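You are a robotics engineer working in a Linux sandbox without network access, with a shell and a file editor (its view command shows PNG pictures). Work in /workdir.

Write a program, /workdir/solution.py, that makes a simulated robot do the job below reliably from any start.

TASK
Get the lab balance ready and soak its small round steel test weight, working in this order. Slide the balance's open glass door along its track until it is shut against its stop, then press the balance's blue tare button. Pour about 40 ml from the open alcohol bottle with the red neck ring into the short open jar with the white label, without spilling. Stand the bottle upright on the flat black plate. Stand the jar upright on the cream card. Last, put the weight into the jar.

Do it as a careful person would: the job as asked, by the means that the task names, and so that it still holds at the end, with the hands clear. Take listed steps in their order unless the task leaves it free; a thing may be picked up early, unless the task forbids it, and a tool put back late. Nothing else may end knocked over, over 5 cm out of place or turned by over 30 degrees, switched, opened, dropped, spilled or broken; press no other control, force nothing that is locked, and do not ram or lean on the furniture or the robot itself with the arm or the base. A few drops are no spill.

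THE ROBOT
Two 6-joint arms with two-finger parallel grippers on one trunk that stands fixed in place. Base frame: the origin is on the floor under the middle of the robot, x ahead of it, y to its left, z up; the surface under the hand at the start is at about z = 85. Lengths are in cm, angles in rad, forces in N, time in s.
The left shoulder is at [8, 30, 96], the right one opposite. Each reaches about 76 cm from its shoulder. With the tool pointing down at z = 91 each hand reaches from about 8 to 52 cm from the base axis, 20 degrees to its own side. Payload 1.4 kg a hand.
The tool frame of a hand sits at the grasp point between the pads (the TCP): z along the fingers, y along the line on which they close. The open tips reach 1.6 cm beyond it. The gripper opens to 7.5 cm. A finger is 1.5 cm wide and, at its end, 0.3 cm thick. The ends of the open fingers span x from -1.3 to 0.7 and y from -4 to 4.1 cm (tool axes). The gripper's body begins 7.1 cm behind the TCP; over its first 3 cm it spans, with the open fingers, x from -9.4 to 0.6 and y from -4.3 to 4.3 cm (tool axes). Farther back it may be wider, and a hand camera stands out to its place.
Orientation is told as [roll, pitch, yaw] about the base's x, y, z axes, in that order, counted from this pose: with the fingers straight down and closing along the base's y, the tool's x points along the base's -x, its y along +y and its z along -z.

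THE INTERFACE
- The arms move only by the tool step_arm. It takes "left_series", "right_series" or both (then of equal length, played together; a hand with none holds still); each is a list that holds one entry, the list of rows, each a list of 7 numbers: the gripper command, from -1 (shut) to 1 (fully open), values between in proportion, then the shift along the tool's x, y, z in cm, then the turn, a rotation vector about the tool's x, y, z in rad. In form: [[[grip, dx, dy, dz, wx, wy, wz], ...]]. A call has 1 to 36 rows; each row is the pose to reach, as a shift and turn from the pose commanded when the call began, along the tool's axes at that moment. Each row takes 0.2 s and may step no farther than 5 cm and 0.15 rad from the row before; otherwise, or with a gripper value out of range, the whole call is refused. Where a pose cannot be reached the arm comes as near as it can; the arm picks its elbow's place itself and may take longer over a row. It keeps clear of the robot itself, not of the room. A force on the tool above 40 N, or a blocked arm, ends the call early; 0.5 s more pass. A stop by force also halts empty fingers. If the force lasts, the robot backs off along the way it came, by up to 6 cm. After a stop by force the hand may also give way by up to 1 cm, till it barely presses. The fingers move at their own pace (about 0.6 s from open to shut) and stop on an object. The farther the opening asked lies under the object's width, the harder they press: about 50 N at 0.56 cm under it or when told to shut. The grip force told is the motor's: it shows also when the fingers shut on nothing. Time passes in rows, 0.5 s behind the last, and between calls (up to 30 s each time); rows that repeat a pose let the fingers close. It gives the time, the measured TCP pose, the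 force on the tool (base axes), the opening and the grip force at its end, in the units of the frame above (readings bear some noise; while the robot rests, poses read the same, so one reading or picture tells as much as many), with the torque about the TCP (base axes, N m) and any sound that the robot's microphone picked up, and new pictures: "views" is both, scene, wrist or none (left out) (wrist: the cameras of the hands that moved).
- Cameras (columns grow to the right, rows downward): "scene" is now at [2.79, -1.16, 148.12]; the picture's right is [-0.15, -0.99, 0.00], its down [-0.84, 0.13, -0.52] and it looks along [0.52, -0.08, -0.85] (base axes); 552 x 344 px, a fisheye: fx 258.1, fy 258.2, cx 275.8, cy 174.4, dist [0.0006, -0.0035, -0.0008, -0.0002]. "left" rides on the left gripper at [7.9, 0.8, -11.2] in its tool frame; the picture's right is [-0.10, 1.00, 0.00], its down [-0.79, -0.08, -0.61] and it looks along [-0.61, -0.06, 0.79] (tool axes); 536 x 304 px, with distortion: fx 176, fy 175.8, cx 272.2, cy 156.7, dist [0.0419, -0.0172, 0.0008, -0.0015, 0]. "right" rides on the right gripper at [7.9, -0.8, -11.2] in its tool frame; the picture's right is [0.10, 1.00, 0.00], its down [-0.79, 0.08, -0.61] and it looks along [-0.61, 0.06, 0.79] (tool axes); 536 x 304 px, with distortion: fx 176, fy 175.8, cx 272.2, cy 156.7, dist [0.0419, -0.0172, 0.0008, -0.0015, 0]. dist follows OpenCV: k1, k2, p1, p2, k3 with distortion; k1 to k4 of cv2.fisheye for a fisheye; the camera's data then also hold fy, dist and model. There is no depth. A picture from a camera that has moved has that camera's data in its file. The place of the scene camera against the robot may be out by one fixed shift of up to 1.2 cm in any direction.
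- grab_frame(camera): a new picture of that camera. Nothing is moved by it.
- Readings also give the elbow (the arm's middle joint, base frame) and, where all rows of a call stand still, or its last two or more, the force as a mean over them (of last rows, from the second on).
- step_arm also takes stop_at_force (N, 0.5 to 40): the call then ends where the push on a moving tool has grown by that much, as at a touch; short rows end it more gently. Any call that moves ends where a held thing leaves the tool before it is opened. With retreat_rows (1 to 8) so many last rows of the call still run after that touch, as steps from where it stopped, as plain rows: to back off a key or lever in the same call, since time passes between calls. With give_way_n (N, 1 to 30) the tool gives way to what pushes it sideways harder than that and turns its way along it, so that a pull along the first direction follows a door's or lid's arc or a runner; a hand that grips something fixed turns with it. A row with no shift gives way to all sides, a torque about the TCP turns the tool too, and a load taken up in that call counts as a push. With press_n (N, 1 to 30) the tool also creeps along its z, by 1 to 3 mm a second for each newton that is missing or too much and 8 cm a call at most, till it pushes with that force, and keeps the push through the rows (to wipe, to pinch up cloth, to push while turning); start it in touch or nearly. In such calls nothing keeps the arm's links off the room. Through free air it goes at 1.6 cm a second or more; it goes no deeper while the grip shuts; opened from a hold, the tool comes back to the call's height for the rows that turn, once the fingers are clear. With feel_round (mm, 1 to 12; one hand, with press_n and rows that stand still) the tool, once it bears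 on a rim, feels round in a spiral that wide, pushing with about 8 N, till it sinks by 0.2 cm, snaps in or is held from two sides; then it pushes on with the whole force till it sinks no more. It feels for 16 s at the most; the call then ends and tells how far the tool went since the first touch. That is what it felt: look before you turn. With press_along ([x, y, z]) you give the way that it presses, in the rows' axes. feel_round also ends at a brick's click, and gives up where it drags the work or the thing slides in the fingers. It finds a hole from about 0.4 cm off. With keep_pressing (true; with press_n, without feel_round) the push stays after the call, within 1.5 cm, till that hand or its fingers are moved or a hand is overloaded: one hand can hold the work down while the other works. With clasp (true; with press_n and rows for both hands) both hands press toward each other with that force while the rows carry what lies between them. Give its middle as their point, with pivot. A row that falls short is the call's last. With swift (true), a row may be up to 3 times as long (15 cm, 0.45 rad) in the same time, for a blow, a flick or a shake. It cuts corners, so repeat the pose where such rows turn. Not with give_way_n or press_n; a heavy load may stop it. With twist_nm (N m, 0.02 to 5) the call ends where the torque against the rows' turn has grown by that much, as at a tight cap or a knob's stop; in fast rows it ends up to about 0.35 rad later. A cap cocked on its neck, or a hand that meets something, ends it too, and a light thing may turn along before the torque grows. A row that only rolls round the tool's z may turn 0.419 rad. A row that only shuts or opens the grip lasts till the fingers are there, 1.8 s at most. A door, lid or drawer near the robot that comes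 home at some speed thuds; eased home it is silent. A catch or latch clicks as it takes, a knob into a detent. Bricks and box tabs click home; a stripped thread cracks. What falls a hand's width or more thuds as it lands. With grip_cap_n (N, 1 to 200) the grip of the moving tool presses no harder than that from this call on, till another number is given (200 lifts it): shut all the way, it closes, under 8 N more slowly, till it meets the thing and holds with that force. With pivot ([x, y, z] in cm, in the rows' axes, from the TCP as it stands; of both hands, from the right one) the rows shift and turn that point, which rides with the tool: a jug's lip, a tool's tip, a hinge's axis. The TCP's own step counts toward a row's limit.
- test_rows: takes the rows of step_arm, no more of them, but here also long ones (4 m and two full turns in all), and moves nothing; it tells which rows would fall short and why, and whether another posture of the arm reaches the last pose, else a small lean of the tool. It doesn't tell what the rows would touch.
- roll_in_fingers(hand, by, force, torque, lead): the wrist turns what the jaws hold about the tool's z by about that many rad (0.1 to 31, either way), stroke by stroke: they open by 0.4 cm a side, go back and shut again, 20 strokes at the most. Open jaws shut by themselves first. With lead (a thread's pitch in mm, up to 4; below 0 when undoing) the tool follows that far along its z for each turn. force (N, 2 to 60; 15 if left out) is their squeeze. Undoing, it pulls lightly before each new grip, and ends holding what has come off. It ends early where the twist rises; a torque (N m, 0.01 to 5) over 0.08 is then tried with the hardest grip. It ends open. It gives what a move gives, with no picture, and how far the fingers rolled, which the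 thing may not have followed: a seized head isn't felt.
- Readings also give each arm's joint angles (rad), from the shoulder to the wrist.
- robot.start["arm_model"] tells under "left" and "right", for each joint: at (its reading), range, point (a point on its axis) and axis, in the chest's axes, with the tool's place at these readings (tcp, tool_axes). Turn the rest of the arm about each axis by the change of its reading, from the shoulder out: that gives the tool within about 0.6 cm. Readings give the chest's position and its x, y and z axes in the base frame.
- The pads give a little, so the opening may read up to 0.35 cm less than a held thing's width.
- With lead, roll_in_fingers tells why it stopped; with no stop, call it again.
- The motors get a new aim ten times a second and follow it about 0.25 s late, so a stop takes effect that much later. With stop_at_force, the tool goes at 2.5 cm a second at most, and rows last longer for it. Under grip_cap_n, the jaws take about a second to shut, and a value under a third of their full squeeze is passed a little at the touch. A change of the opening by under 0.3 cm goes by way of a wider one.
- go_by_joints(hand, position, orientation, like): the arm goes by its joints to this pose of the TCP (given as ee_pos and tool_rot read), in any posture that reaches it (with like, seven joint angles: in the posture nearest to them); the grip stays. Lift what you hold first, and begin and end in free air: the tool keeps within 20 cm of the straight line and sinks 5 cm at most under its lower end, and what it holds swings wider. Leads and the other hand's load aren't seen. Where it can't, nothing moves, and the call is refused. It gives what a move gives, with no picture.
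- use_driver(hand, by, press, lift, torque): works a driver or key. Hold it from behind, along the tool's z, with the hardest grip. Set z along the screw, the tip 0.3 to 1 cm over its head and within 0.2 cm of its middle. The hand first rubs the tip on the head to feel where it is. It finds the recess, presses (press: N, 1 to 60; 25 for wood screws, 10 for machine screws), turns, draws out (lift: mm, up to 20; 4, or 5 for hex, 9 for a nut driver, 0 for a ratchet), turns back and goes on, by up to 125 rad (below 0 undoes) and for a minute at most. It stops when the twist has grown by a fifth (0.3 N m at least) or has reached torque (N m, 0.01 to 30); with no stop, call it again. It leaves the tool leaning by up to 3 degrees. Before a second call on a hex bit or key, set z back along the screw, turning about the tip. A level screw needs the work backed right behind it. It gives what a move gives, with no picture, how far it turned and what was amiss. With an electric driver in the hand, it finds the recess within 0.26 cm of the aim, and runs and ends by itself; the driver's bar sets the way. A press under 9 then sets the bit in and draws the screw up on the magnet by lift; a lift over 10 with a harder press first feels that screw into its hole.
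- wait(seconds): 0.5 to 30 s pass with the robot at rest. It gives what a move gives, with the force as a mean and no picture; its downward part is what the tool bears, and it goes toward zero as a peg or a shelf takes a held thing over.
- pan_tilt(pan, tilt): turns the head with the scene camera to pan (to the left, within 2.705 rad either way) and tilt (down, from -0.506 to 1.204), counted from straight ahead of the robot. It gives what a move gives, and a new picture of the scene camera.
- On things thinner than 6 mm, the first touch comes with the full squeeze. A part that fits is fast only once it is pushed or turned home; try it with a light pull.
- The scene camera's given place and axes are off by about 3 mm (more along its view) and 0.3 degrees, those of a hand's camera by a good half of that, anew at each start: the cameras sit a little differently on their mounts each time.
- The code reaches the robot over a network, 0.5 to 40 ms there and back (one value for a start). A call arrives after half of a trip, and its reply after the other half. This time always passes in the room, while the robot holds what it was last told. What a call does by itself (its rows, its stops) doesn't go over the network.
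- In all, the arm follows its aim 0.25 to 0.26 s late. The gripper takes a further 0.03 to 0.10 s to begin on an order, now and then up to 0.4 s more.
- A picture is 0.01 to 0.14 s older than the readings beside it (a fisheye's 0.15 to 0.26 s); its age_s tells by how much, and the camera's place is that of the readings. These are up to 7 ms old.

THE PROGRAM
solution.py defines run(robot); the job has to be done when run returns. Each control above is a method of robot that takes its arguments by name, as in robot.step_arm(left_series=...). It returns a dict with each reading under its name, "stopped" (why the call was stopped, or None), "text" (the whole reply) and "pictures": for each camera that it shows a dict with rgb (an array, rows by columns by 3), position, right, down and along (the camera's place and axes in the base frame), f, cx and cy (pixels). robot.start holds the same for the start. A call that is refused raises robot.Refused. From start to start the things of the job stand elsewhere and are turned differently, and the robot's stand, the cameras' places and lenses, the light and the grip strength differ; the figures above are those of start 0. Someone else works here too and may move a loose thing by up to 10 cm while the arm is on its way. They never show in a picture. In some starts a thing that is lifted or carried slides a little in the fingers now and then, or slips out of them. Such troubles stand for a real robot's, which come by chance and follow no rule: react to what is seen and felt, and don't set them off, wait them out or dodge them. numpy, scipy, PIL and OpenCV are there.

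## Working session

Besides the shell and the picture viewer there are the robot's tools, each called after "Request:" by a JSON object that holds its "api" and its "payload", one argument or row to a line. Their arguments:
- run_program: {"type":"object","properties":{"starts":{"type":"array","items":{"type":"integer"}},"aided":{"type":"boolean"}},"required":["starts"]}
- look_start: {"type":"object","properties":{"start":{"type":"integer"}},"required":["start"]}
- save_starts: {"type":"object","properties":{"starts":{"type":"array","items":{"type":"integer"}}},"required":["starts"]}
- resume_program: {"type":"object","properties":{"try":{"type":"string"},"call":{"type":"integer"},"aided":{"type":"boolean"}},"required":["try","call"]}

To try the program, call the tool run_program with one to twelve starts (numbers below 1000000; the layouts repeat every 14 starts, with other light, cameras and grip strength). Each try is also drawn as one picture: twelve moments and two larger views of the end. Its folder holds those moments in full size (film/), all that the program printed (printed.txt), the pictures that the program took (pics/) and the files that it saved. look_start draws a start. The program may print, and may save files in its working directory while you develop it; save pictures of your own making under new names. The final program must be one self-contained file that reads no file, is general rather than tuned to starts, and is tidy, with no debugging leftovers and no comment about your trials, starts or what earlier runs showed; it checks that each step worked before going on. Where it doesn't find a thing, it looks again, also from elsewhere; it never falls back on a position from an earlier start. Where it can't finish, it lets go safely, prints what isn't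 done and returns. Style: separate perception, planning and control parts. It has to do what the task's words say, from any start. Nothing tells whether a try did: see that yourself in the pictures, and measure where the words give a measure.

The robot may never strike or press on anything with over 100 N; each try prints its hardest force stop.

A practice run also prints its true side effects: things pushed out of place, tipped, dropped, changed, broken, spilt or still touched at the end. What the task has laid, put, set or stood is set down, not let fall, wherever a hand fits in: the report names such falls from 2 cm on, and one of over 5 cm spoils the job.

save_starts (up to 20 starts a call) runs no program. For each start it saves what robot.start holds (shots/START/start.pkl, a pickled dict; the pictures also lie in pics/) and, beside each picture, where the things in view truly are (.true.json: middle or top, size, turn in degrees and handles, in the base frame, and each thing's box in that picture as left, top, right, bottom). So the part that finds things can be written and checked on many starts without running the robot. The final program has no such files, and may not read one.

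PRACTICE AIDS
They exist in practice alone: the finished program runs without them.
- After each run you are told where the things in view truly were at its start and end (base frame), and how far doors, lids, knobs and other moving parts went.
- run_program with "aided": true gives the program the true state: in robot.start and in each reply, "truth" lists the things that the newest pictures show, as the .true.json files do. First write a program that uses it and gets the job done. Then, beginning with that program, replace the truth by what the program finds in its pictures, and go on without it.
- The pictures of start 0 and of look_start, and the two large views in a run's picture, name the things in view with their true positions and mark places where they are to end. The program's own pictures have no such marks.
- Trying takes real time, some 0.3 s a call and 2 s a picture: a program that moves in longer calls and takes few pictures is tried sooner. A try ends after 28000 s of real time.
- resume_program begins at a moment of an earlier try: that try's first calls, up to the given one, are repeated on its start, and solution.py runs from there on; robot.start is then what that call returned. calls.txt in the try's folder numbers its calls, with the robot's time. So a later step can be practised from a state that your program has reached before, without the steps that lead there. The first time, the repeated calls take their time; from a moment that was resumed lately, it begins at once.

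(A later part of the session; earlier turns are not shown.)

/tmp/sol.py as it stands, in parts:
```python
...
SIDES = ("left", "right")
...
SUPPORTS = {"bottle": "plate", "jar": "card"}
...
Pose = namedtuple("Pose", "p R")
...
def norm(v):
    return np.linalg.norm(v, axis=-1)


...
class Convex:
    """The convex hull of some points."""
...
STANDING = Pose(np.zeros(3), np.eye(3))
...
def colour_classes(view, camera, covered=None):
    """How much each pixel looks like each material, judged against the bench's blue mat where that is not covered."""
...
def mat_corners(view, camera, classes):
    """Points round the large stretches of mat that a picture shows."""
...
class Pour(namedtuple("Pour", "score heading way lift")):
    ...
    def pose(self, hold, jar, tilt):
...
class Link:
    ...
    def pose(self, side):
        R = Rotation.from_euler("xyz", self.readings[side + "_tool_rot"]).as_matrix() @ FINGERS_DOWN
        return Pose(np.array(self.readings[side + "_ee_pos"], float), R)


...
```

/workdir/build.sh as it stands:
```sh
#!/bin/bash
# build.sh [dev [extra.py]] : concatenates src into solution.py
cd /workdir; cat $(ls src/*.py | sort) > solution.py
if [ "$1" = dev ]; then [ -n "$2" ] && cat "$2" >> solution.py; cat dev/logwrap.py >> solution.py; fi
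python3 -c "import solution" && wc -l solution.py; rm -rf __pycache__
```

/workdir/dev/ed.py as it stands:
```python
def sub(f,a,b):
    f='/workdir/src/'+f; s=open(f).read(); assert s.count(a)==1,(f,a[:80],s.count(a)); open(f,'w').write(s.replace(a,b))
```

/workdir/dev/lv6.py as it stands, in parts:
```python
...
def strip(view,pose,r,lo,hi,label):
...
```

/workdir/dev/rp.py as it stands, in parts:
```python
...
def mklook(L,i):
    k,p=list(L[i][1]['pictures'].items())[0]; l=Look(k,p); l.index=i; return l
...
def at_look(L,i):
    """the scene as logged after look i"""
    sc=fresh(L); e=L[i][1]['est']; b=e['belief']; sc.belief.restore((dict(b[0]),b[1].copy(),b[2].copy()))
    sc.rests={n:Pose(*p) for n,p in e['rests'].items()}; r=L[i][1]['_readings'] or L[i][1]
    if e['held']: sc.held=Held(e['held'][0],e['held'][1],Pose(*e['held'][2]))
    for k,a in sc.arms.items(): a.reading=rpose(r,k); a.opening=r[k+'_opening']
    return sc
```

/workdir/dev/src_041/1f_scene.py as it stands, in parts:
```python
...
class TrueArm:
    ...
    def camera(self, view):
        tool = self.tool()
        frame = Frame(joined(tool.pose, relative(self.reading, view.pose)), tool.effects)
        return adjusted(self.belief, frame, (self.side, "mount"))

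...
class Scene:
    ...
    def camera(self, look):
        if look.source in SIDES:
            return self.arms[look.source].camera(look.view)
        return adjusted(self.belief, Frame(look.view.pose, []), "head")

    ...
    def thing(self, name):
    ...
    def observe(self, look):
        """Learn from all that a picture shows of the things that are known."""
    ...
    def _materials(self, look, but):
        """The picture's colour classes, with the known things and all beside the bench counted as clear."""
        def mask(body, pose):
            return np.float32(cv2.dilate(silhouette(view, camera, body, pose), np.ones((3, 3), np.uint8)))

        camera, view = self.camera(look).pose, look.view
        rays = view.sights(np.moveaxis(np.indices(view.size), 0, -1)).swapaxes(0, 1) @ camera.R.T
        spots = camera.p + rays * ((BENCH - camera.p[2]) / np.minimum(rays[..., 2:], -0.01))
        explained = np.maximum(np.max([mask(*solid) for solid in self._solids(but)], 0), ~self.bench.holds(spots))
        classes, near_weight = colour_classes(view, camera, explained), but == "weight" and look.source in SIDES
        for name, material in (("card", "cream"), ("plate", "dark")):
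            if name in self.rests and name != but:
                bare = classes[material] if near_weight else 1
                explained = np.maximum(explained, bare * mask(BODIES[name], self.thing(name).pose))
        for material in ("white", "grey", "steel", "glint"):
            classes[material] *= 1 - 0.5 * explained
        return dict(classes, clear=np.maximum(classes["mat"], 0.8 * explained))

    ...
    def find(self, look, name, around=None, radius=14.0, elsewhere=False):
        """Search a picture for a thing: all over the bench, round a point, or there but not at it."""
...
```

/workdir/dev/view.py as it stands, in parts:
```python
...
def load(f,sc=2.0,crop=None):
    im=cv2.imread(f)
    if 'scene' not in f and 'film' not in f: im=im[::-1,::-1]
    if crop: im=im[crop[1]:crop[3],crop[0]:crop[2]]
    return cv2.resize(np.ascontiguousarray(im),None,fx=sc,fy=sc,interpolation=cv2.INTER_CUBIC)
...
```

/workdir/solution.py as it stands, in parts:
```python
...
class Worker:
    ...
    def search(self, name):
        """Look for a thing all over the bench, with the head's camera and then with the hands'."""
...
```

View /tmp/v.png

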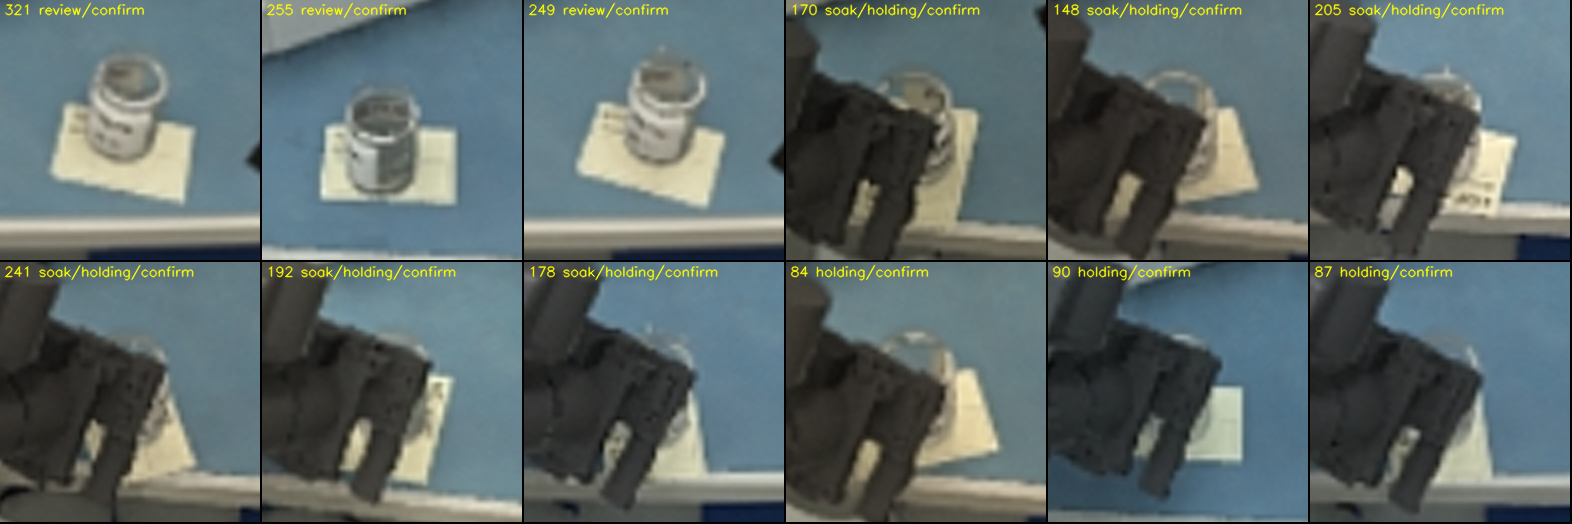

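```bash
cd /workdir/dev; python3 - <<'EOF'
from ed import sub
sub('1f_scene.py','''        classes, near_weight = colour_classes(view, camera, explained), but == "weight" and look.source in SIDES
        for name, material in (("card", "cream"), ("plate", "dark")):
            if name in self.rests and name != but:
                bare = classes[material] if near_weight else 1
''','''        classes = colour_classes(view, camera, explained)
        # On the card or the plate, the head's camera can make out a vessel, and a hand's camera the weight.
        stands_out = but == "weight" if look.source in SIDES else but in SUPPORTS
        for name, material in (("card", "cream"), ("plate", "dark")):
            if name in self.rests and name != but:
                bare = classes[material] if stands_out else 1
''')
EOF
cat > t34.py <<'EOF'
from rp import *
import collections
D=collections.defaultdict(list)
for l in open('/tmp/t32.txt'):
    w=l.split()
    if w[0]=='hand' and w[3]=='WRONG': D[w[6]].append((int(w[7]),w[1]))
for run in sorted(D)[::3]:
    L=load(run); j=[k for k,(t,r,_) in enumerate(L) if 'est' in r][0]
    look=mklook(L,j); cam=Pose(*L[j][1]['est']['camera']); bench=Convex(mat_corners(look.view,cam,colour_classes(look.view,cam))); out=[]
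    for i,name in D[run]:
        sc=at_look(L,i); sc.bench=bench; sc.rests={k:(STANDING if k!='weight' else v) for k,v in sc.rests.items()}
        look=mklook(L,i); p=sc.thing(name).pose.p; rng=norm(sc.camera(look).pose.p-p); sc.find(look,name,p); d=norm(sc.thing(name).pose.p-p); sc.observe(look)
        out.append('%s r%.0f %.1f>%.1f'%(name[:1],rng,d,norm(sc.thing(name).pose.p-p)))
    print(run,out)
EOF
export MALLOC_TRIM_THRESHOLD_=1000000000 MALLOC_MMAP_THRESHOLD_=1000000000; python3 t34.py
```

```text
028_start101 ['b r47 6.6>6.6']
028_start104 ['b r42 1.8>1.2', 'j r29 4.3>4.2', 'b r46 6.8>5.4']
028_start107 ['b r49 8.8>9.1', 'b r42 9.5>9.3']
028_start98 ['b r40 6.2>5.8', 'b r35 2.5>2.1', 'j r25 3.0>3.0', 'b r38 7.3>6.8']
031_start112 ['b r40 5.9>5.9', 'b r36 1.5>1.1', 'b r34 2.4>2.4', 'b r30 2.5>2.3', 'b r39 4.9>4.9', 'b r31 3.1>2.9']
031_start115 ['b r43 7.7>7.3', 'b r40 2.2>1.9', 'b r39 2.4>2.1']
031_start118 ['b r46 5.1>5.1', 'b r46 3.4>3.1']
031_start121 ['b r43 6.7>6.7', 'b r38 3.1>2.2', 'b r36 3.3>1.5', 'b r39 2.1>1.2', 'b r45 6.3>6.3', 'b r42 8.6>8.4', 'j r26 4.1>4.0']
035_start110 ['b r50 2.3>2.2', 'b r43 4.0>3.0', 'b r38 2.4>1.5', 'b r32 1.7>1.0', 'b r31 2.3>2.2', 'b r44 2.9>2.3', 'b r43 2.1>1.2', 'b r34 3.4>2.9', 'b r33 8.0>8.3']
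035_start114 ['b r59 9.8>9.9', 'b r51 3.5>3.0', 'b r49 3.6>3.2', 'b r43 2.9>2.4', 'b r38 2.9>2.3', 'b r46 13.3>13.2', 'b r39 2.0>0.5', 'b r39 1.9>0.5']
035_start117 ['b r33 3.7>3.7', 'b r36 4.6>4.6', 'j r18 3.9>3.8']
035_start120 ['b r34 2.6>2.7']
040_start11 ['b r36 1.8>1.9', 'j r50 4.6>4.5', 'j r22 2.0>2.0', 'j r15 5.6>5.6', 'b r39 11.1>11.1', 'b r41 4.9>4.8', 'b r22 3.5>3.5', 'j r26 5.1>5.1', 'b r42 4.4>4.4']
040_start2 ['j r26 5.8>5.5', 'b r27 3.8>3.3', 'b r33 3.6>3.6']
040_start7 ['b r34 3.0>1.6', 'b r29 2.5>2.5', 'b r55 5.1>5.3', 'j r18 3.8>3.8', 'b r37 2.3>1.7', 'b r32 2.4>1.2']
```

```bash
cd /workdir; ./build.sh; awk 'length>120' solution.py | wc -l; diff dev/final_041.py solution.py; cp solution.py dev/final_043.py; cp -r src dev/src_043; python3 - <<'EOF'
import ast,re
s=open('/workdir/solution.py').read(); t=ast.parse(s)
names={n.name for n in ast.walk(t) if isinstance(n,(ast.FunctionDef,ast.ClassDef))}|{n.id for n in ast.walk(t) if isinstance(n,ast.Name) and isinstance(n.ctx,ast.Store)}
print('used once:',[n for n in names if len(re.findall(r'\b'+n+r'\b',s))==1])
print([l.strip() for l in s.split('\n') if re.search(r'open\(|truth|imwrite|pickle|print\(',l)])
EOF
```

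```text
2500 solution.py
0
1096c1096,1098
<         classes, near_weight = colour_classes(view, camera, explained), but == "weight" and look.source in SIDES
---
>         classes = colour_classes(view, camera, explained)
>         # On the card or the plate, the head's camera can make out a vessel, and a hand's camera the weight.
>         stands_out = but == "weight" if look.source in SIDES else but in SUPPORTS
1099c1101
<                 bare = classes[material] if near_weight else 1
---
>                 bare = classes[material] if stands_out else 1
used once: ['__contains__', 'run', '__getitem__']
['print(f"About {poured:.0f} ml were poured, not {AMOUNT:.0f}.")', 'print(f"Stopped, as {failure}. Not done: {\'; \'.join(name for name, _ in steps)}.")', 'print(f"The hands may not be clear, as {failure}.")']
```

Request:
{"api": "run_program", "payload": {
  "starts": [188,189,190,191,193,194,195,196,197,198,199,200],
  "aided": false
}}

```text
start 188: the program ran to its end; ended at 321 s after 214 calls; force stops 0; side effects: none; picture: runs/043_start188/film.png
truly, at the start (base frame, cm): lab balance side door middle [75.1, -4.1, 104.2], slid to 10.8 (shut 0.0, open 10.8); lab balance tare button middle [67.4, 17.6, 91.1], slid to -0.0 (shut 0.0, open 0.2); alcohol bottle middle [60.1, -12.3, 91.4], turned -18.0 degrees; nozzle tip jar middle [53.1, 12.0, 89.4], turned 67.0 degrees; black shim plate middle [56.8, -17.3, 85.1], turned 157.0 degrees; lot card middle [49.4, 1.6, 85.0], turned 78.0 degrees; test weight middle [55.4, 29.5, 86.8], turned -42.0 degrees; lab beaker middle [61.0, -30.0, 89.7], turned -90.0 degrees; nozzle tip middle [55.0, -48.0, 86.5], turned -90.0 degrees; nozzle tip middle [55.0, -51.0, 86.5], turned -90.0 degrees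; sponge middle [66.0, -46.0, 86.6]; curing box cord middle [75.8, 39.4, 85.8]; pre-inked stamp middle [55.0, 65.0, 88.7], turned -90.0 degrees; lid middle [80.0, -30.0, 85.8], turned -90.0 degrees; curing box plug middle [80.8, 35.0, 90.2], turned -90.0 degrees; balance pan middle [78.6, 10.2, 94.3], turned -150.0 degrees
truly, at the end (base frame, cm): lab balance side door middle [69.7, 5.2, 104.2], slid to 0.0 (shut 0.0, open 10.8); lab balance tare button middle [67.4, 17.6, 91.1], slid to -0.0 (shut 0.0, open 0.2); alcohol bottle middle [57.1, -17.3, 91.7], turned -22.0 degrees; nozzle tip jar middle [49.1, 1.8, 89.4], turned 55.0 degrees; black shim plate middle [56.8, -17.4, 85.1], turned 157.0 degrees; lot card middle [49.3, 1.7, 85.0], turned 78.0 degrees; test weight middle [49.2, 1.8, 87.2], turned -85.0 degrees; nozzle tip middle [55.0, -51.0, 86.5], turned -90.0 degrees; nozzle tip middle [55.0, -48.0, 86.5], turned -90.0 degrees; nozzle tip middle [55.0, -45.0, 86.5], turned -90.0 degrees; nozzle tip middle [55.0, -42.0, 86.5], turned -90.0 degrees; pre-inked stamp middle [55.0, 65.0, 88.7], turned -90.0 degrees
truly, parts that move: lab balance side door slides from 0 (shut) to 108 (open) mm: 108 at the start, -0 to 108 on the way, 0 at the end; lab balance tare button slides from 0 (shut) to 2 (open) mm: -0 at the start, -0 to 2 on the way, -0 at the end; printer power switch turns from 0 (shut) to 90 (open) degrees: 90 at the start, 90 to 90 on the way, 90 at the end; white print button slides from 0 (shut) to 4 (open) mm: -0 at the start, -0 to -0 on the way, -0 at the end; purple start button slides from 0 (shut) to 4 (open) mm: -0 at the start, -0 to -0 on the way, -0 at the end; curing box drawer slides from 0 (shut) to 160 (open) mm: 0 at the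 start, 0 to 0 on the way, 0 at the end; curing time dial turns from 0 (shut) to 180 (open) degrees: 0 at the start, 0 to 0 on the way, 0 at the end

start 189: the program ran to its end; ended at 329 s after 227 calls; force stops 0; side effects: none; picture: runs/043_start189/film.png
truly, at the start (base frame, cm): lab balance side door middle [75.1, -14.1, 104.2], slid to 10.8 (shut 0.0, open 10.8); lab balance tare button middle [67.4, 7.6, 91.1], slid to -0.0 (shut 0.0, open 0.2); alcohol bottle middle [59.5, -27.9, 91.4], turned 87.0 degrees; nozzle tip jar middle [48.1, 3.0, 89.4], turned -170.0 degrees; black shim plate middle [50.1, -29.6, 85.1], turned 47.0 degrees; lot card middle [51.3, -14.5, 85.0], turned -106.0 degrees; test weight middle [51.2, 16.9, 86.8], turned 105.0 degrees; lab beaker middle [61.0, -40.0, 89.7], turned -90.0 degrees; nozzle tip middle [55.0, -52.0, 86.5], turned -90.0 degrees; nozzle tip middle [55.0, -55.0, 86.5], turned -90.0 degrees; pre-inked stamp middle [55.0, 55.0, 88.7], turned -90.0 degrees; nozzle tip middle [55.0, -58.0, 86.5], turned -90.0 degrees; nozzle tip middle [55.0, -61.0, 86.5], turned -90.0 degrees; curing box cord middle [75.8, 29.4, 85.8]; sponge middle [66.0, -56.0, 86.6]; curing box plug middle [80.8, 25.0, 90.2], turned -90.0 degrees
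truly, at the end (base frame, cm): lab balance side door middle [69.7, -4.8, 104.2], slid to 0.0 (shut 0.0, open 10.8); alcohol bottle middle [50.4, -29.6, 91.7], turned 85.0 degrees; nozzle tip jar middle [51.6, -14.7, 89.4], turned 178.0 degrees; black shim plate middle [50.1, -29.6, 85.1], turned 47.0 degrees; lot card middle [51.3, -14.5, 85.0], turned -106.0 degrees; test weight middle [51.3, -14.3, 87.2], turned 74.0 degrees; pre-inked stamp middle [55.0, 55.0, 88.7], turned -90.0 degrees; nozzle tip middle [55.0, -52.0, 86.5], turned -90.0 degrees; nozzle tip middle [55.0, -55.0, 86.5], turned -90.0 degrees
truly, parts that move: lab balance side door slides from 0 (shut) to 108 (open) mm: 108 at the start, -0 to 108 on the way, 0 at the end; lab balance tare button slides from 0 (shut) to 2 (open) mm: -0 at the start, -0 to 2 on the way, -0 at the end; printer power switch turns from 0 (shut) to 90 (open) degrees: 90 at the start, 90 to 90 on the way, 90 at the end; white print button slides from 0 (shut) to 4 (open) mm: -0 at the start, -0 to -0 on the way, -0 at the end; purple start button slides from 0 (shut) to 4 (open) mm: -0 at the start, -0 to -0 on the way, -0 at the end; curing box drawer slides from 0 (shut) to 160 (open) mm: 0 at the start, 0 to 0 on the way, 0 at the end

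start 190: the program ran to its end; ended at 460 s after 311 calls; force stops 0; side effects: none; picture: runs/043_start190/film.png
truly, at the start (base frame, cm): lab balance side door middle [75.1, 0.9, 104.2], slid to 10.8 (shut 0.0, open 10.8); alcohol bottle middle [65.8, -11.1, 91.4], turned -122.0 degrees; nozzle tip jar middle [53.9, 18.6, 89.4], turned -47.0 degrees; black shim plate middle [50.7, -13.8, 85.1], turned -32.0 degrees; lot card middle [50.1, 7.3, 85.0], turned -157.0 degrees; lab beaker middle [61.0, -25.0, 89.7], turned -90.0 degrees; nozzle tip middle [55.0, -46.0, 86.5], turned -90.0 degrees; sponge middle [66.0, -41.0, 86.6]; curing box cord middle [75.8, 44.4, 85.8]; lid middle [80.0, -25.0, 85.8], turned -90.0 degrees; curing box plug middle [80.8, 40.0, 90.2], turned -90.0 degrees; balance pan middle [78.6, 15.2, 94.3], turned -150.0 degrees; pre-inked stamp middle [55.0, 70.0, 88.7], turned -90.0 degrees; lab balance middle [77.3, 17.5, 100.5], turned -150.0 degrees
truly, at the end (base frame, cm): lab balance side door middle [69.7, 10.2, 104.2], slid to 0.0 (shut 0.0, open 10.8); lab balance tare button middle [67.4, 22.6, 91.1], slid to -0.0 (shut 0.0, open 0.2); alcohol bottle middle [51.0, -14.2, 91.7], turned -119.0 degrees; nozzle tip jar middle [50.1, 7.3, 89.4], turned -61.0 degrees; black shim plate middle [50.7, -13.8, 85.1], turned -32.0 degrees; lot card middle [50.1, 7.3, 85.0], turned -157.0 degrees; test weight middle [50.2, 8.1, 87.5], turned -100.0 degrees; nozzle tip middle [55.0, -46.0, 86.5], turned -90.0 degrees; nozzle tip middle [55.0, -43.0, 86.5], turned -90.0 degrees; nozzle tip middle [55.0, -40.0, 86.5], turned -90.0 degrees; nozzle tip middle [55.0, -37.0, 86.5], turned -90.0 degrees; pre-inked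 stamp middle [55.0, 70.0, 88.7], turned -90.0 degrees
truly, parts that move: lab balance side door slides from 0 (shut) to 108 (open) mm: 108 at the start, -0 to 108 on the way, 0 at the end; white print button slides from 0 (shut) to 4 (open) mm: -0 at the start, -0 to -0 on the way, -0 at the end; printer power switch turns from 0 (shut) to 90 (open) degrees: 90 at the start, 90 to 90 on the way, 90 at the end; lab balance tare button slides from 0 (shut) to 2 (open) mm: -0 at the start, -0 to 2 on the way, -0 at the end; purple start button slides from 0 (shut) to 4 (open) mm: -0 at the start, -0 to -0 on the way, -0 at the end; curing box drawer slides from 0 (shut) to 160 (open) mm: 0 at the start, 0 to 0 on the way, 0 at the end; degreaser spray bottle trigger turns from 0 (shut) to 20 (open) degrees: -0 at the start, -0 to -0 on the way, -0 at the end

start 191: the program ran to its end; ended at 302 s after 206 calls; force stops 0; side effects: none; picture: runs/043_start191/film.png
truly, at the start (base frame, cm): lab balance side door middle [70.1, 0.9, 104.2], slid to 10.8 (shut 0.0, open 10.8); alcohol bottle middle [60.2, -9.1, 91.4], turned -13.0 degrees; nozzle tip jar middle [50.3, 20.7, 89.4], turned 7.0 degrees; black shim plate middle [58.7, -3.0, 85.1], turned -155.0 degrees; lot card middle [45.7, 9.3, 85.0], turned -4.0 degrees; test weight middle [50.8, 32.0, 86.8], turned -88.0 degrees; nozzle tip middle [50.0, -43.0, 86.5], turned -90.0 degrees; lab beaker middle [56.0, -25.0, 89.7], turned -90.0 degrees; nozzle tip middle [50.0, -46.0, 86.5], turned -90.0 degrees; sponge middle [61.0, -41.0, 86.6]; curing box cord middle [70.8, 44.4, 85.8]; lid middle [75.0, -25.0, 85.8], turned -90.0 degrees; curing box plug middle [75.8, 40.0, 90.2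], turned -90.0 degrees; balance pan middle [73.6, 15.2, 94.3], turned -150.0 degrees; lab balance middle [72.3, 17.5, 100.5], turned -150.0 degrees; degreaser spray bottle middle [77.0, -47.0, 96.2], turned 110.0 degrees
truly, at the end (base frame, cm): lab balance side door middle [64.7, 10.2, 104.2], slid to 0.0 (shut 0.0, open 10.8); lab balance tare button middle [62.4, 22.6, 91.1], slid to -0.0 (shut 0.0, open 0.2); alcohol bottle middle [59.1, -3.2, 91.7], turned -14.0 degrees; nozzle tip jar middle [45.7, 9.3, 89.4], turned -10.0 degrees; black shim plate middle [58.7, -3.0, 85.1], turned -155.0 degrees; lot card middle [45.7, 9.3, 85.0], turned -4.0 degrees; test weight middle [45.7, 9.4, 87.2], turned -118.0 degrees; nozzle tip middle [50.0, -46.0, 86.5], turned -90.0 degrees; nozzle tip middle [50.0, -43.0, 86.5], turned -90.0 degrees; nozzle tip middle [50.0, -40.0, 86.5], turned -90.0 degrees; nozzle tip middle [50.0, -37.0, 86.5], turned -90.0 degrees; pre-inked stamp middle [50.0, 70.0, 88.7], turned -90.0 degrees
truly, parts that move: lab balance side door slides from 0 (shut) to 108 (open) mm: 108 at the start, -0 to 108 on the way, 0 at the end; white print button slides from 0 (shut) to 4 (open) mm: -0 at the start, -0 to -0 on the way, -0 at the end; printer power switch turns from 0 (shut) to 90 (open) degrees: 90 at the start, 90 to 90 on the way, 90 at the end; lab balance tare button slides from 0 (shut) to 2 (open) mm: -0 at the start, -0 to 2 on the way, -0 at the end; purple start button slides from 0 (shut) to 4 (open) mm: -0 at the start, -0 to -0 on the way, -0 at the end; curing box drawer slides from 0 (shut) to 160 (open) mm: 0 at the start, 0 to 0 on the way, 0 at the end

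start 193: the program ran to its end; ended at 335 s after 237 calls; force stops 0; side effects: none; picture: runs/043_start193/film.png
truly, at the start (base frame, cm): lab balance side door middle [75.1, 5.9, 104.2], slid to 10.8 (shut 0.0, open 10.8); alcohol bottle middle [66.1, -10.3, 91.4], turned 131.0 degrees; nozzle tip jar middle [51.0, 25.3, 89.4], turned 151.0 degrees; black shim plate middle [49.0, -12.5, 85.1], turned -36.0 degrees; lot card middle [52.2, 9.5, 85.0], turned 175.0 degrees; test weight middle [50.8, 46.0, 86.8], turned 51.0 degrees; nozzle tip middle [55.0, -32.0, 86.5], turned -90.0 degrees; nozzle tip middle [55.0, -35.0, 86.5], turned -90.0 degrees; nozzle tip middle [55.0, -38.0, 86.5], turned -90.0 degrees; nozzle tip middle [55.0, -41.0, 86.5], turned -90.0 degrees; lab beaker middle [61.0, -20.0, 89.7], turned -90.0 degrees; sponge middle [66.0, -36.0, 86.6]; lid middle [80.0, -20.0, 85.8], turned -90.0 degrees; degreaser spray bottle middle [82.0, -42.0, 96.2], turned 110.0 degrees
truly, at the end (base frame, cm): lab balance side door middle [69.7, 15.2, 104.2], slid to 0.0 (shut 0.0, open 10.8); lab balance tare button middle [67.4, 27.6, 91.1], slid to -0.0 (shut 0.0, open 0.2); alcohol bottle middle [49.2, -12.9, 91.7], turned 120.0 degrees; nozzle tip jar middle [52.1, 9.5, 89.4], turned 134.0 degrees; black shim plate middle [49.0, -12.5, 85.1], turned -36.0 degrees; lot card middle [52.2, 9.5, 85.0], turned 175.0 degrees; test weight middle [52.0, 9.5, 87.2], turned 8.0 degrees; nozzle tip middle [55.0, -41.0, 86.5], turned -90.0 degrees; nozzle tip middle [55.0, -38.0, 86.5], turned -90.0 degrees; nozzle tip middle [55.0, -35.0, 86.5], turned -90.0 degrees; nozzle tip middle [55.0, -32.0, 86.5], turned -90.0 degrees
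truly, parts that move: lab balance side door slides from 0 (shut) to 108 (open) mm: 108 at the start, -0 to 108 on the way, 0 at the end; lab balance tare button slides from 0 (shut) to 2 (open) mm: -0 at the start, -0 to 2 on the way, -0 at the end; printer power switch turns from 0 (shut) to 90 (open) degrees: 90 at the start, 90 to 90 on the way, 90 at the end; white print button slides from 0 (shut) to 4 (open) mm: -0 at the start, -0 to -0 on the way, -0 at the end; curing box drawer slides from 0 (shut) to 160 (open) mm: 0 at the start, 0 to 0 on the way, 0 at the end; curing time dial turns from 0 (shut) to 180 (open) degrees: 0 at the start, 0 to 0 on the way, 0 at the end

start 194: the program ran to its end; ended at 355 s after 255 calls; force stops 0; side effects: none; picture: runs/043_start194/film.png
truly, at the start (base frame, cm): lab balance side door middle [80.1, -9.1, 104.2], slid to 10.8 (shut 0.0, open 10.8); lab balance tare button middle [72.4, 12.6, 91.1], slid to -0.0 (shut 0.0, open 0.2); alcohol bottle middle [71.2, -21.9, 91.4], turned 10.0 degrees; nozzle tip jar middle [55.4, 14.3, 89.4], turned -89.0 degrees; black shim plate middle [57.9, -22.6, 85.1], turned 172.0 degrees; lot card middle [58.4, -2.8, 85.0], turned -107.0 degrees; test weight middle [61.5, 26.0, 86.8], turned 177.0 degrees; nozzle tip middle [60.0, -47.0, 86.5], turned -90.0 degrees; lab beaker middle [66.0, -35.0, 89.7], turned -90.0 degrees; nozzle tip middle [60.0, -50.0, 86.5], turned -90.0 degrees; nozzle tip middle [60.0, -53.0, 86.5], turned -90.0 degrees; nozzle tip middle [60.0, -56.0, 86.5], turned -90.0 degrees; pre-inked stamp middle [60.0, 60.0, 88.7], turned -90.0 degrees; sponge middle [71.0, -51.0, 86.6]; curing box cord middle [80.8, 34.4, 85.8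]
truly, at the end (base frame, cm): lab balance side door middle [74.7, 0.2, 104.2], slid to 0.0 (shut 0.0, open 10.8); lab balance tare button middle [72.4, 12.6, 91.1], slid to -0.0 (shut 0.0, open 0.2); alcohol bottle middle [58.4, -22.6, 91.7], turned 15.0 degrees; nozzle tip jar middle [58.2, -2.8, 89.4], turned -106.0 degrees; black shim plate middle [57.9, -22.6, 85.1], turned 172.0 degrees; lot card middle [58.4, -2.8, 85.0], turned -107.0 degrees; test weight middle [58.4, -2.8, 87.2], turned 147.0 degrees; nozzle tip middle [60.0, -50.0, 86.5], turned -90.0 degrees
truly, parts that move: lab balance side door slides from 0 (shut) to 108 (open) mm: 108 at the start, -0 to 108 on the way, 0 at the end; lab balance tare button slides from 0 (shut) to 2 (open) mm: -0 at the start, -0 to 2 on the way, -0 at the end; printer power switch turns from 0 (shut) to 90 (open) degrees: 90 at the start, 90 to 90 on the way, 90 at the end; white print button slides from 0 (shut) to 4 (open) mm: -0 at the start, -0 to -0 on the way, -0 at the end; purple start button slides from 0 (shut) to 4 (open) mm: -0 at the start, -0 to -0 on the way, -0 at the end; curing box drawer slides from 0 (shut) to 160 (open) mm: 0 at the start, 0 to 0 on the way, 0 at the end; curing time dial turns from 0 (shut) to 180 (open) degrees: 0 at the start, 0 to 0 on the way, 0 at the end

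start 195: the program ran to its end; ended at 288 s after 208 calls; force stops 0; side effects: none; picture: runs/043_start195/film.png
truly, at the start (base frame, cm): lab balance side door middle [57.3, -56.0, 104.2], slid to 10.8 (shut 0.0, open 10.8); alcohol bottle middle [43.6, -53.7, 91.4], turned -134.0 degrees; nozzle tip jar middle [53.8, -30.8, 89.4], turned 108.0 degrees; black shim plate middle [32.3, -49.3, 85.1], turned 0.0 degrees; lot card middle [40.2, -39.8, 85.0], turned 173.0 degrees; test weight middle [63.4, -10.3, 86.8], turned -179.0 degrees; balance pan middle [69.8, -48.3, 94.3], turned 165.0 degrees; lab beaker middle [29.0, -64.3, 89.7], turned -135.0 degrees; lab balance middle [70.5, -45.8, 100.5], turned 165.0 degrees
truly, at the end (base frame, cm): lab balance side door middle [60.1, -45.6, 104.2], slid to 0.0 (shut 0.0, open 10.8); lab balance tare button middle [67.2, -35.2, 91.1], slid to -0.0 (shut 0.0, open 0.2); alcohol bottle middle [32.5, -49.6, 91.7], turned -157.0 degrees; nozzle tip jar middle [40.1, -39.6, 89.4], turned 85.0 degrees; black shim plate middle [32.3, -49.3, 85.1], turned 0.0 degrees; lot card middle [40.2, -39.8, 85.0], turned 173.0 degrees; test weight middle [40.3, -39.7, 87.2], turned 146.0 degrees; lab beaker middle [29.0, -64.3, 89.7], turned -135.0 degrees; nozzle tip middle [16.3, -68.6, 86.5], turned -135.0 degrees; nozzle tip middle [14.1, -70.7, 86.5], turned -135.0 degrees; nozzle tip middle [12.0, -72.8, 86.5], turned -135.0 degrees; nozzle tip middle [9.9, -75.0, 86.5], turned -135.0 degrees; sponge middle [21.2, -79.2, 86.6]; lid middle [42.4, -77.8, 85.8], turned -135.0 degrees; degreaser spray bottle middle [28.3, -94.8, 96.2], turned 65.0 degrees
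truly, parts that move: lab balance side door slides from 0 (shut) to 108 (open) mm: 108 at the start, -0 to 108 on the way, 0 at the end; white print button slides from 0 (shut) to 4 (open) mm: -0 at the start, -0 to -0 on the way, -0 at the end; printer power switch turns from 0 (shut) to 90 (open) degrees: 90 at the start, 90 to 90 on the way, 90 at the end; lab balance tare button slides from 0 (shut) to 2 (open) mm: -0 at the start, -0 to 2 on the way, -0 at the end; curing box drawer slides from 0 (shut) to 160 (open) mm: 0 at the start, 0 to 0 on the way, 0 at the end

start 196: the program ran to its end; ended at 306 s after 216 calls; force stops 0; side effects: none; picture: runs/043_start196/film.png
truly, at the start (base frame, cm): lab balance side door middle [70.1, 0.9, 104.2], slid to 10.8 (shut 0.0, open 10.8); alcohol bottle middle [55.9, -15.9, 91.4], turned 14.0 degrees; nozzle tip jar middle [49.6, 17.3, 89.4], turned -38.0 degrees; black shim plate middle [48.3, -8.5, 85.1], turned -114.0 degrees; lot card middle [45.3, 6.9, 85.0], turned -70.0 degrees; test weight middle [43.1, 34.9, 86.8], turned 108.0 degrees; lab beaker middle [56.0, -25.0, 89.7], turned -90.0 degrees; nozzle tip middle [50.0, -46.0, 86.5], turned -90.0 degrees; sponge middle [61.0, -41.0, 86.6]; curing box cord middle [70.8, 44.4, 85.8]; lid middle [75.0, -25.0, 85.8], turned -90.0 degrees; curing box plug middle [75.8, 40.0, 90.2], turned -90.0 degrees; balance pan middle [73.6, 15.2, 94.3], turned -150.0 degrees; lab balance middle [72.3, 17.5, 100.5], turned -150.0 degrees; degreaser spray bottle middle [77.0, -47.0, 96.2], turned 110.0 degrees; pre-inked stamp middle [50.0, 70.0, 88.7], turned -90.0 degrees
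truly, at the end (base frame, cm): lab balance side door middle [64.7, 10.2, 104.2], slid to 0.0 (shut 0.0, open 10.8); lab balance tare button middle [62.4, 22.6, 91.1], slid to -0.0 (shut 0.0, open 0.2); alcohol bottle middle [48.5, -8.7, 91.7], turned 32.0 degrees; nozzle tip jar middle [45.4, 6.6, 89.4], turned -49.0 degrees; black shim plate middle [48.3, -8.5, 85.1], turned -114.0 degrees; lot card middle [45.3, 6.9, 85.0], turned -70.0 degrees; test weight middle [45.5, 6.7, 87.2], turned 71.0 degrees; nozzle tip middle [50.0, -46.0, 86.5], turned -90.0 degrees; nozzle tip middle [50.0, -43.0, 86.5], turned -90.0 degrees; nozzle tip middle [50.0, -40.0, 86.5], turned -90.0 degrees; nozzle tip middle [50.0, -37.0, 86.5], turned -90.0 degrees; pre-inked stamp middle [50.0, 70.0, 88.7], turned -90.0 degrees
truly, parts that move: lab balance side door slides from 0 (shut) to 108 (open) mm: 108 at the start, -0 to 108 on the way, 0 at the end; white print button slides from 0 (shut) to 4 (open) mm: -0 at the start, -0 to -0 on the way, -0 at the end; printer power switch turns from 0 (shut) to 90 (open) degrees: 90 at the start, 90 to 90 on the way, 90 at the end; lab balance tare button slides from 0 (shut) to 2 (open) mm: -0 at the start, -0 to 2 on the way, -0 at the end; purple start button slides from 0 (shut) to 4 (open) mm: -0 at the start, -0 to -0 on the way, -0 at the end; curing box drawer slides from 0 (shut) to 160 (open) mm: 0 at the start, 0 to 0 on the way, 0 at the end

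start 197: the program ran to its end; ended at 338 s after 232 calls; force stops 0; side effects: none; picture: runs/043_start197/film.png
truly, at the start (base frame, cm): lab balance side door middle [75.1, -4.1, 104.2], slid to 10.8 (shut 0.0, open 10.8); alcohol bottle middle [66.4, -15.8, 91.4], turned 99.0 degrees; nozzle tip jar middle [58.0, 14.0, 89.4], turned -90.0 degrees; black shim plate middle [51.9, -16.8, 85.1], turned -112.0 degrees; lot card middle [48.7, 9.3, 85.0], turned -80.0 degrees; test weight middle [50.7, 29.8, 86.8], turned -45.0 degrees; lab beaker middle [61.0, -30.0, 89.7], turned -90.0 degrees; nozzle tip middle [55.0, -48.0, 86.5], turned -90.0 degrees; nozzle tip middle [55.0, -51.0, 86.5], turned -90.0 degrees; sponge middle [66.0, -46.0, 86.6]; curing box cord middle [75.8, 39.4, 85.8]; pre-inked stamp middle [55.0, 65.0, 88.7], turned -90.0 degrees; lid middle [80.0, -30.0, 85.8], turned -90.0 degrees; curing box plug middle [80.8, 35.0, 90.2], turned -90.0 degrees; balance pan middle [78.6, 10.2, 94.3], turned -150.0 degrees
truly, at the end (base frame, cm): lab balance side door middle [69.7, 5.2, 104.2], slid to 0.0 (shut 0.0, open 10.8); lab balance tare button middle [67.4, 17.6, 91.1], slid to -0.0 (shut 0.0, open 0.2); alcohol bottle middle [52.2, -16.9, 91.7], turned 95.0 degrees; nozzle tip jar middle [48.7, 9.4, 89.4], turned -87.0 degrees; black shim plate middle [51.9, -16.8, 85.1], turned -112.0 degrees; lot card middle [48.7, 9.3, 85.0], turned -80.0 degrees; test weight middle [48.6, 9.5, 87.2], turned -70.0 degrees; nozzle tip middle [55.0, -51.0, 86.5], turned -90.0 degrees; nozzle tip middle [55.0, -48.0, 86.5], turned -90.0 degrees; nozzle tip middle [55.0, -45.0, 86.5], turned -90.0 degrees; nozzle tip middle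 [55.0, -42.0, 86.5], turned -90.0 degrees; pre-inked stamp middle [55.0, 65.0, 88.7], turned -90.0 degrees
truly, parts that move: lab balance side door slides from 0 (shut) to 108 (open) mm: 108 at the start, -0 to 108 on the way, 0 at the end; printer power switch turns from 0 (shut) to 90 (open) degrees: 90 at the start, 90 to 90 on the way, 90 at the end; white print button slides from 0 (shut) to 4 (open) mm: -0 at the start, -0 to -0 on the way, -0 at the end; lab balance tare button slides from 0 (shut) to 2 (open) mm: -0 at the start, -0 to 2 on the way, -0 at the end; purple start button slides from 0 (shut) to 4 (open) mm: -0 at the start, -0 to -0 on the way, -0 at the end; curing box drawer slides from 0 (shut) to 160 (open) mm: 0 at the start, 0 to 0 on the way, 0 at the end

start 198: the program ran to its end; ended at 342 s after 236 calls; force stops 0; side effects: none; picture: runs/043_start198/film.png
truly, at the start (base frame, cm): lab balance side door middle [75.1, -9.1, 104.2], slid to 10.8 (shut 0.0, open 10.8); lab balance tare button middle [67.4, 12.6, 91.1], slid to -0.0 (shut 0.0, open 0.2); alcohol bottle middle [66.1, -24.0, 91.4], turned -95.0 degrees; nozzle tip jar middle [51.5, 14.0, 89.4], turned -101.0 degrees; black shim plate middle [56.1, -25.7, 85.1], turned -171.0 degrees; lot card middle [50.4, -4.1, 85.0], turned 5.0 degrees; test weight middle [53.5, 26.1, 86.8], turned -176.0 degrees; lab beaker middle [61.0, -35.0, 89.7], turned -90.0 degrees; nozzle tip middle [55.0, -47.0, 86.5], turned -90.0 degrees; nozzle tip middle [55.0, -50.0, 86.5], turned -90.0 degrees; nozzle tip middle [55.0, -53.0, 86.5], turned -90.0 degrees; nozzle tip middle [55.0, -56.0, 86.5], turned -90.0 degrees; pre-inked stamp middle [55.0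, 60.0, 88.7], turned -90.0 degrees; sponge middle [66.0, -51.0, 86.6]; curing box cord middle [75.8, 34.4, 85.8]; curing box plug middle [80.8, 30.0, 90.2], turned -90.0 degrees
truly, at the end (base frame, cm): lab balance side door middle [69.7, 0.2, 104.2], slid to 0.0 (shut 0.0, open 10.8); lab balance tare button middle [67.4, 12.6, 91.1], slid to -0.0 (shut 0.0, open 0.2); alcohol bottle middle [56.3, -25.6, 91.7], turned -79.0 degrees; nozzle tip jar middle [50.2, -4.3, 89.4], turned -120.0 degrees; black shim plate middle [56.1, -25.7, 85.1], turned -171.0 degrees; lot card middle [50.4, -4.1, 85.0], turned 5.0 degrees; test weight middle [50.2, -4.2, 87.2], turned 151.0 degrees; nozzle tip middle [55.0, -50.0, 86.5], turned -90.0 degrees; nozzle tip middle [55.0, -53.0, 86.5], turned -90.0 degrees; nozzle tip middle [55.0, -47.0, 86.5], turned -90.0 degrees; pre-inked stamp middle [55.0, 60.0, 88.7], turned -90.0 degrees
truly, parts that move: lab balance side door slides from 0 (shut) to 108 (open) mm: 108 at the start, -0 to 108 on the way, 0 at the end; lab balance tare button slides from 0 (shut) to 2 (open) mm: -0 at the start, -0 to 2 on the way, -0 at the end; white print button slides from 0 (shut) to 4 (open) mm: -0 at the start, -0 to -0 on the way, -0 at the end; printer power switch turns from 0 (shut) to 90 (open) degrees: 90 at the start, 90 to 90 on the way, 90 at the end; purple start button slides from 0 (shut) to 4 (open) mm: -0 at the start, -0 to -0 on the way, -0 at the end; curing box drawer slides from 0 (shut) to 160 (open) mm: 0 at the start, 0 to 0 on the way, 0 at the end; curing time dial turns from 0 (shut) to 180 (open) degrees: 0 at the start, 0 to 0 on the way, 0 at the end

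start 199: the program ran to its end; ended at 326 s after 222 calls; force stops 0; side effects: none; picture: runs/043_start199/film.png
truly, at the start (base frame, cm): lab balance side door middle [70.1, 0.9, 104.2], slid to 10.8 (shut 0.0, open 10.8); alcohol bottle middle [48.9, -6.6, 91.4], turned 63.0 degrees; nozzle tip jar middle [45.5, 17.4, 89.4], turned -99.0 degrees; black shim plate middle [45.4, -20.8, 85.1], turned -138.0 degrees; lot card middle [45.1, 5.7, 85.0], turned 50.0 degrees; test weight middle [43.7, 37.2, 86.8], turned -104.0 degrees; lab beaker middle [56.0, -25.0, 89.7], turned -90.0 degrees; nozzle tip middle [50.0, -43.0, 86.5], turned -90.0 degrees; nozzle tip middle [50.0, -46.0, 86.5], turned -90.0 degrees; sponge middle [61.0, -41.0, 86.6]; curing box cord middle [70.8, 44.4, 85.8]; lid middle [75.0, -25.0, 85.8], turned -90.0 degrees; curing box plug middle [75.8, 40.0, 90.2], turned -90.0 degrees; balance pan middle [73.6, 15.2, 94.3], turned -150.0 degrees; lab balance middle [72.3, 17.5, 100.5], turned -150.0 degrees; degreaser spray bottle middle [77.0, -47.0, 96.2], turned 110.0 degrees
truly, at the end (base frame, cm): lab balance side door middle [64.7, 10.2, 104.2], slid to 0.0 (shut 0.0, open 10.8); lab balance tare button middle [62.4, 22.6, 91.1], slid to -0.0 (shut 0.0, open 0.2); alcohol bottle middle [45.5, -20.0, 91.7], turned 65.0 degrees; nozzle tip jar middle [45.2, 5.8, 89.4], turned -112.0 degrees; black shim plate middle [45.4, -20.8, 85.1], turned -138.0 degrees; lot card middle [45.2, 5.7, 85.0], turned 50.0 degrees; test weight middle [45.2, 5.9, 87.2], turned -150.0 degrees; nozzle tip middle [50.0, -46.0, 86.5], turned -90.0 degrees; nozzle tip middle [50.0, -43.0, 86.5], turned -90.0 degrees; nozzle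 tip middle [50.0, -40.0, 86.5], turned -90.0 degrees; nozzle tip middle [50.0, -37.0, 86.5], turned -90.0 degrees; pre-inked stamp middle [50.0, 70.0, 88.7], turned -90.0 degrees
truly, parts that move: lab balance side door slides from 0 (shut) to 108 (open) mm: 108 at the start, -0 to 108 on the way, 0 at the end; white print button slides from 0 (shut) to 4 (open) mm: -0 at the start, -0 to -0 on the way, -0 at the end; printer power switch turns from 0 (shut) to 90 (open) degrees: 90 at the start, 90 to 90 on the way, 90 at the end; lab balance tare button slides from 0 (shut) to 2 (open) mm: -0 at the start, -0 to 2 on the way, -0 at the end; purple start button slides from 0 (shut) to 4 (open) mm: -0 at the start, -0 to -0 on the way, -0 at the end; curing box drawer slides from 0 (shut) to 160 (open) mm: 0 at the start, 0 to 0 on the way, 0 at the end; degreaser spray bottle trigger turns from 0 (shut) to 20 (open) degrees: -0 at the start, -0 to -0 on the way, -0 at the end

start 200: the program ran to its end; ended at 340 s after 248 calls; force stops 0; side effects: none; picture: runs/043_start200/film.png
truly, at the start (base frame, cm): lab balance side door middle [75.1, 5.9, 104.2], slid to 10.8 (shut 0.0, open 10.8); alcohol bottle middle [63.8, -10.8, 91.4], turned -30.0 degrees; nozzle tip jar middle [50.5, 32.3, 89.4], turned -52.0 degrees; black shim plate middle [56.5, -4.2, 85.1], turned -155.0 degrees; lot card middle [50.4, 7.2, 85.0], turned 175.0 degrees; nozzle tip middle [55.0, -32.0, 86.5], turned -90.0 degrees; nozzle tip middle [55.0, -35.0, 86.5], turned -90.0 degrees; lab beaker middle [61.0, -20.0, 89.7], turned -90.0 degrees; sponge middle [66.0, -36.0, 86.6]; lid middle [80.0, -20.0, 85.8], turned -90.0 degrees; degreaser spray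 bottle middle [82.0, -42.0, 96.2], turned 110.0 degrees
truly, at the end (base frame, cm): lab balance side door middle [69.7, 15.2, 104.2], slid to 0.0 (shut 0.0, open 10.8); lab balance tare button middle [67.4, 27.6, 91.1], slid to -0.0 (shut 0.0, open 0.2); alcohol bottle middle [56.8, -4.5, 91.7], turned -29.0 degrees; nozzle tip jar middle [50.2, 7.3, 89.4], turned -82.0 degrees; black shim plate middle [56.5, -4.2, 85.1], turned -155.0 degrees; lot card middle [50.4, 7.2, 85.0], turned 175.0 degrees; test weight middle [49.6, 7.7, 87.5], turned -126.0 degrees; nozzle tip middle [55.0, -41.0, 86.5], turned -90.0 degrees; nozzle tip middle [55.0, -38.0, 86.5], turned -90.0 degrees; nozzle tip middle [55.0, -35.0, 86.5], turned -90.0 degrees
truly, parts that move: lab balance side door slides from 0 (shut) to 108 (open) mm: 108 at the start, -0 to 108 on the way, 0 at the end; lab balance tare button slides from 0 (shut) to 2 (open) mm: -0 at the start, -0 to 2 on the way, -0 at the end; white print button slides from 0 (shut) to 4 (open) mm: -0 at the start, -0 to -0 on the way, -0 at the end; printer power switch turns from 0 (shut) to 90 (open) degrees: 90 at the start, 90 to 90 on the way, 90 at the end; curing box drawer slides from 0 (shut) to 160 (open) mm: 0 at the start, 0 to 0 on the way, 0 at the end; purple start button slides from 0 (shut) to 4 (open) mm: -0 at the start, -0 to -0 on the way, -0 at the end
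```

```bash
cd /workdir; for d in runs/043_start*; do echo "$(basename $d) printed=[$(cat $d/printed.txt)] $(grep -E 'pan_tilt|wait' $d/calls.txt | tail -n +3 | tr '\n' ';') | scene pics: $(ls $d/pics | grep scene.png | cut -c1-3 | tr '\n' ' ')"; done; cd dev; export MALLOC_TRIM_THRESHOLD_=1000000000 MALLOC_MMAP_THRESHOLD_=1000000000; python3 lv5.py 043 188:57.1,-17.3 189:50.4,-29.6 190:51.0,-14.2 191:59.1,-3.2 193:49.2,-12.9 194:58.4,-22.6 195:32.5,-49.6 196:48.5,-8.7 197:52.2,-16.9 198:56.3,-25.6 199:45.5,-20.0 200:56.8,-4.5; python3 -c "
import cv2; a=cv2.imread('/tmp/v.png'); cv2.imwrite('/tmp/v1.png',cv2.resize(a,None,fx=1.5,fy=1.5,interpolation=cv2.INTER_CUBIC))"
```

```text
043_start188 printed=[] 103 172.8 s wait; | scene pics: 000 007 008 071 118 130 139 145 156 194 246 
043_start189 printed=[] 100 163.5 s wait; | scene pics: 000 007 008 072 097 117 126 133 140 146 157 205 209 243 258 
043_start190 printed=[] 89 152.9 s pan_tilt;114 190.4 s pan_tilt;172 269.9 s wait; | scene pics: 000 007 008 085 110 111 138 139 205 212 225 234 271 279 347 
043_start191 printed=[] 112 175.8 s wait; | scene pics: 000 007 008 073 107 127 139 151 162 200 238 
043_start193 printed=[] 107 165.3 s wait;185 262.0 s pan_tilt; | scene pics: 000 007 008 064 100 132 144 151 157 168 210 212 231 267 
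043_start194 printed=[] 124 188.5 s wait; | scene pics: 000 007 008 086 117 152 161 168 173 184 227 288 
043_start195 printed=[] 87 139.6 s wait; | scene pics: 000 007 008 056 098 110 120 126 137 174 213 216 237 
043_start196 printed=[] 113 174.8 s wait; | scene pics: 000 007 008 075 110 130 139 153 164 203 207 225 247 
043_start197 printed=[] 123 191.7 s wait; | scene pics: 000 007 008 079 152 159 166 172 183 220 266 
043_start198 printed=[] 108 172.7 s wait; | scene pics: 000 007 008 070 125 134 143 150 156 167 210 214 268 
043_start199 printed=[] 109 175.6 s wait; | scene pics: 000 007 008 078 127 136 145 152 158 170 210 231 252 
043_start200 printed=[] 114 171.3 s wait; | scene pics: 000 007 008 072 109 130 139 148 160 172 223 248 280 
188 155 0.77 | 189 156 0.72 | 190 233 0.71 | 191 161 0.81 | 193 none
194 183 0.80 | 195 139 0.68 | 196 163 0.78 | 197 182 0.77 | 198 166 0.75 | 199 169 0.83 | 200 171 0.66 | 
```

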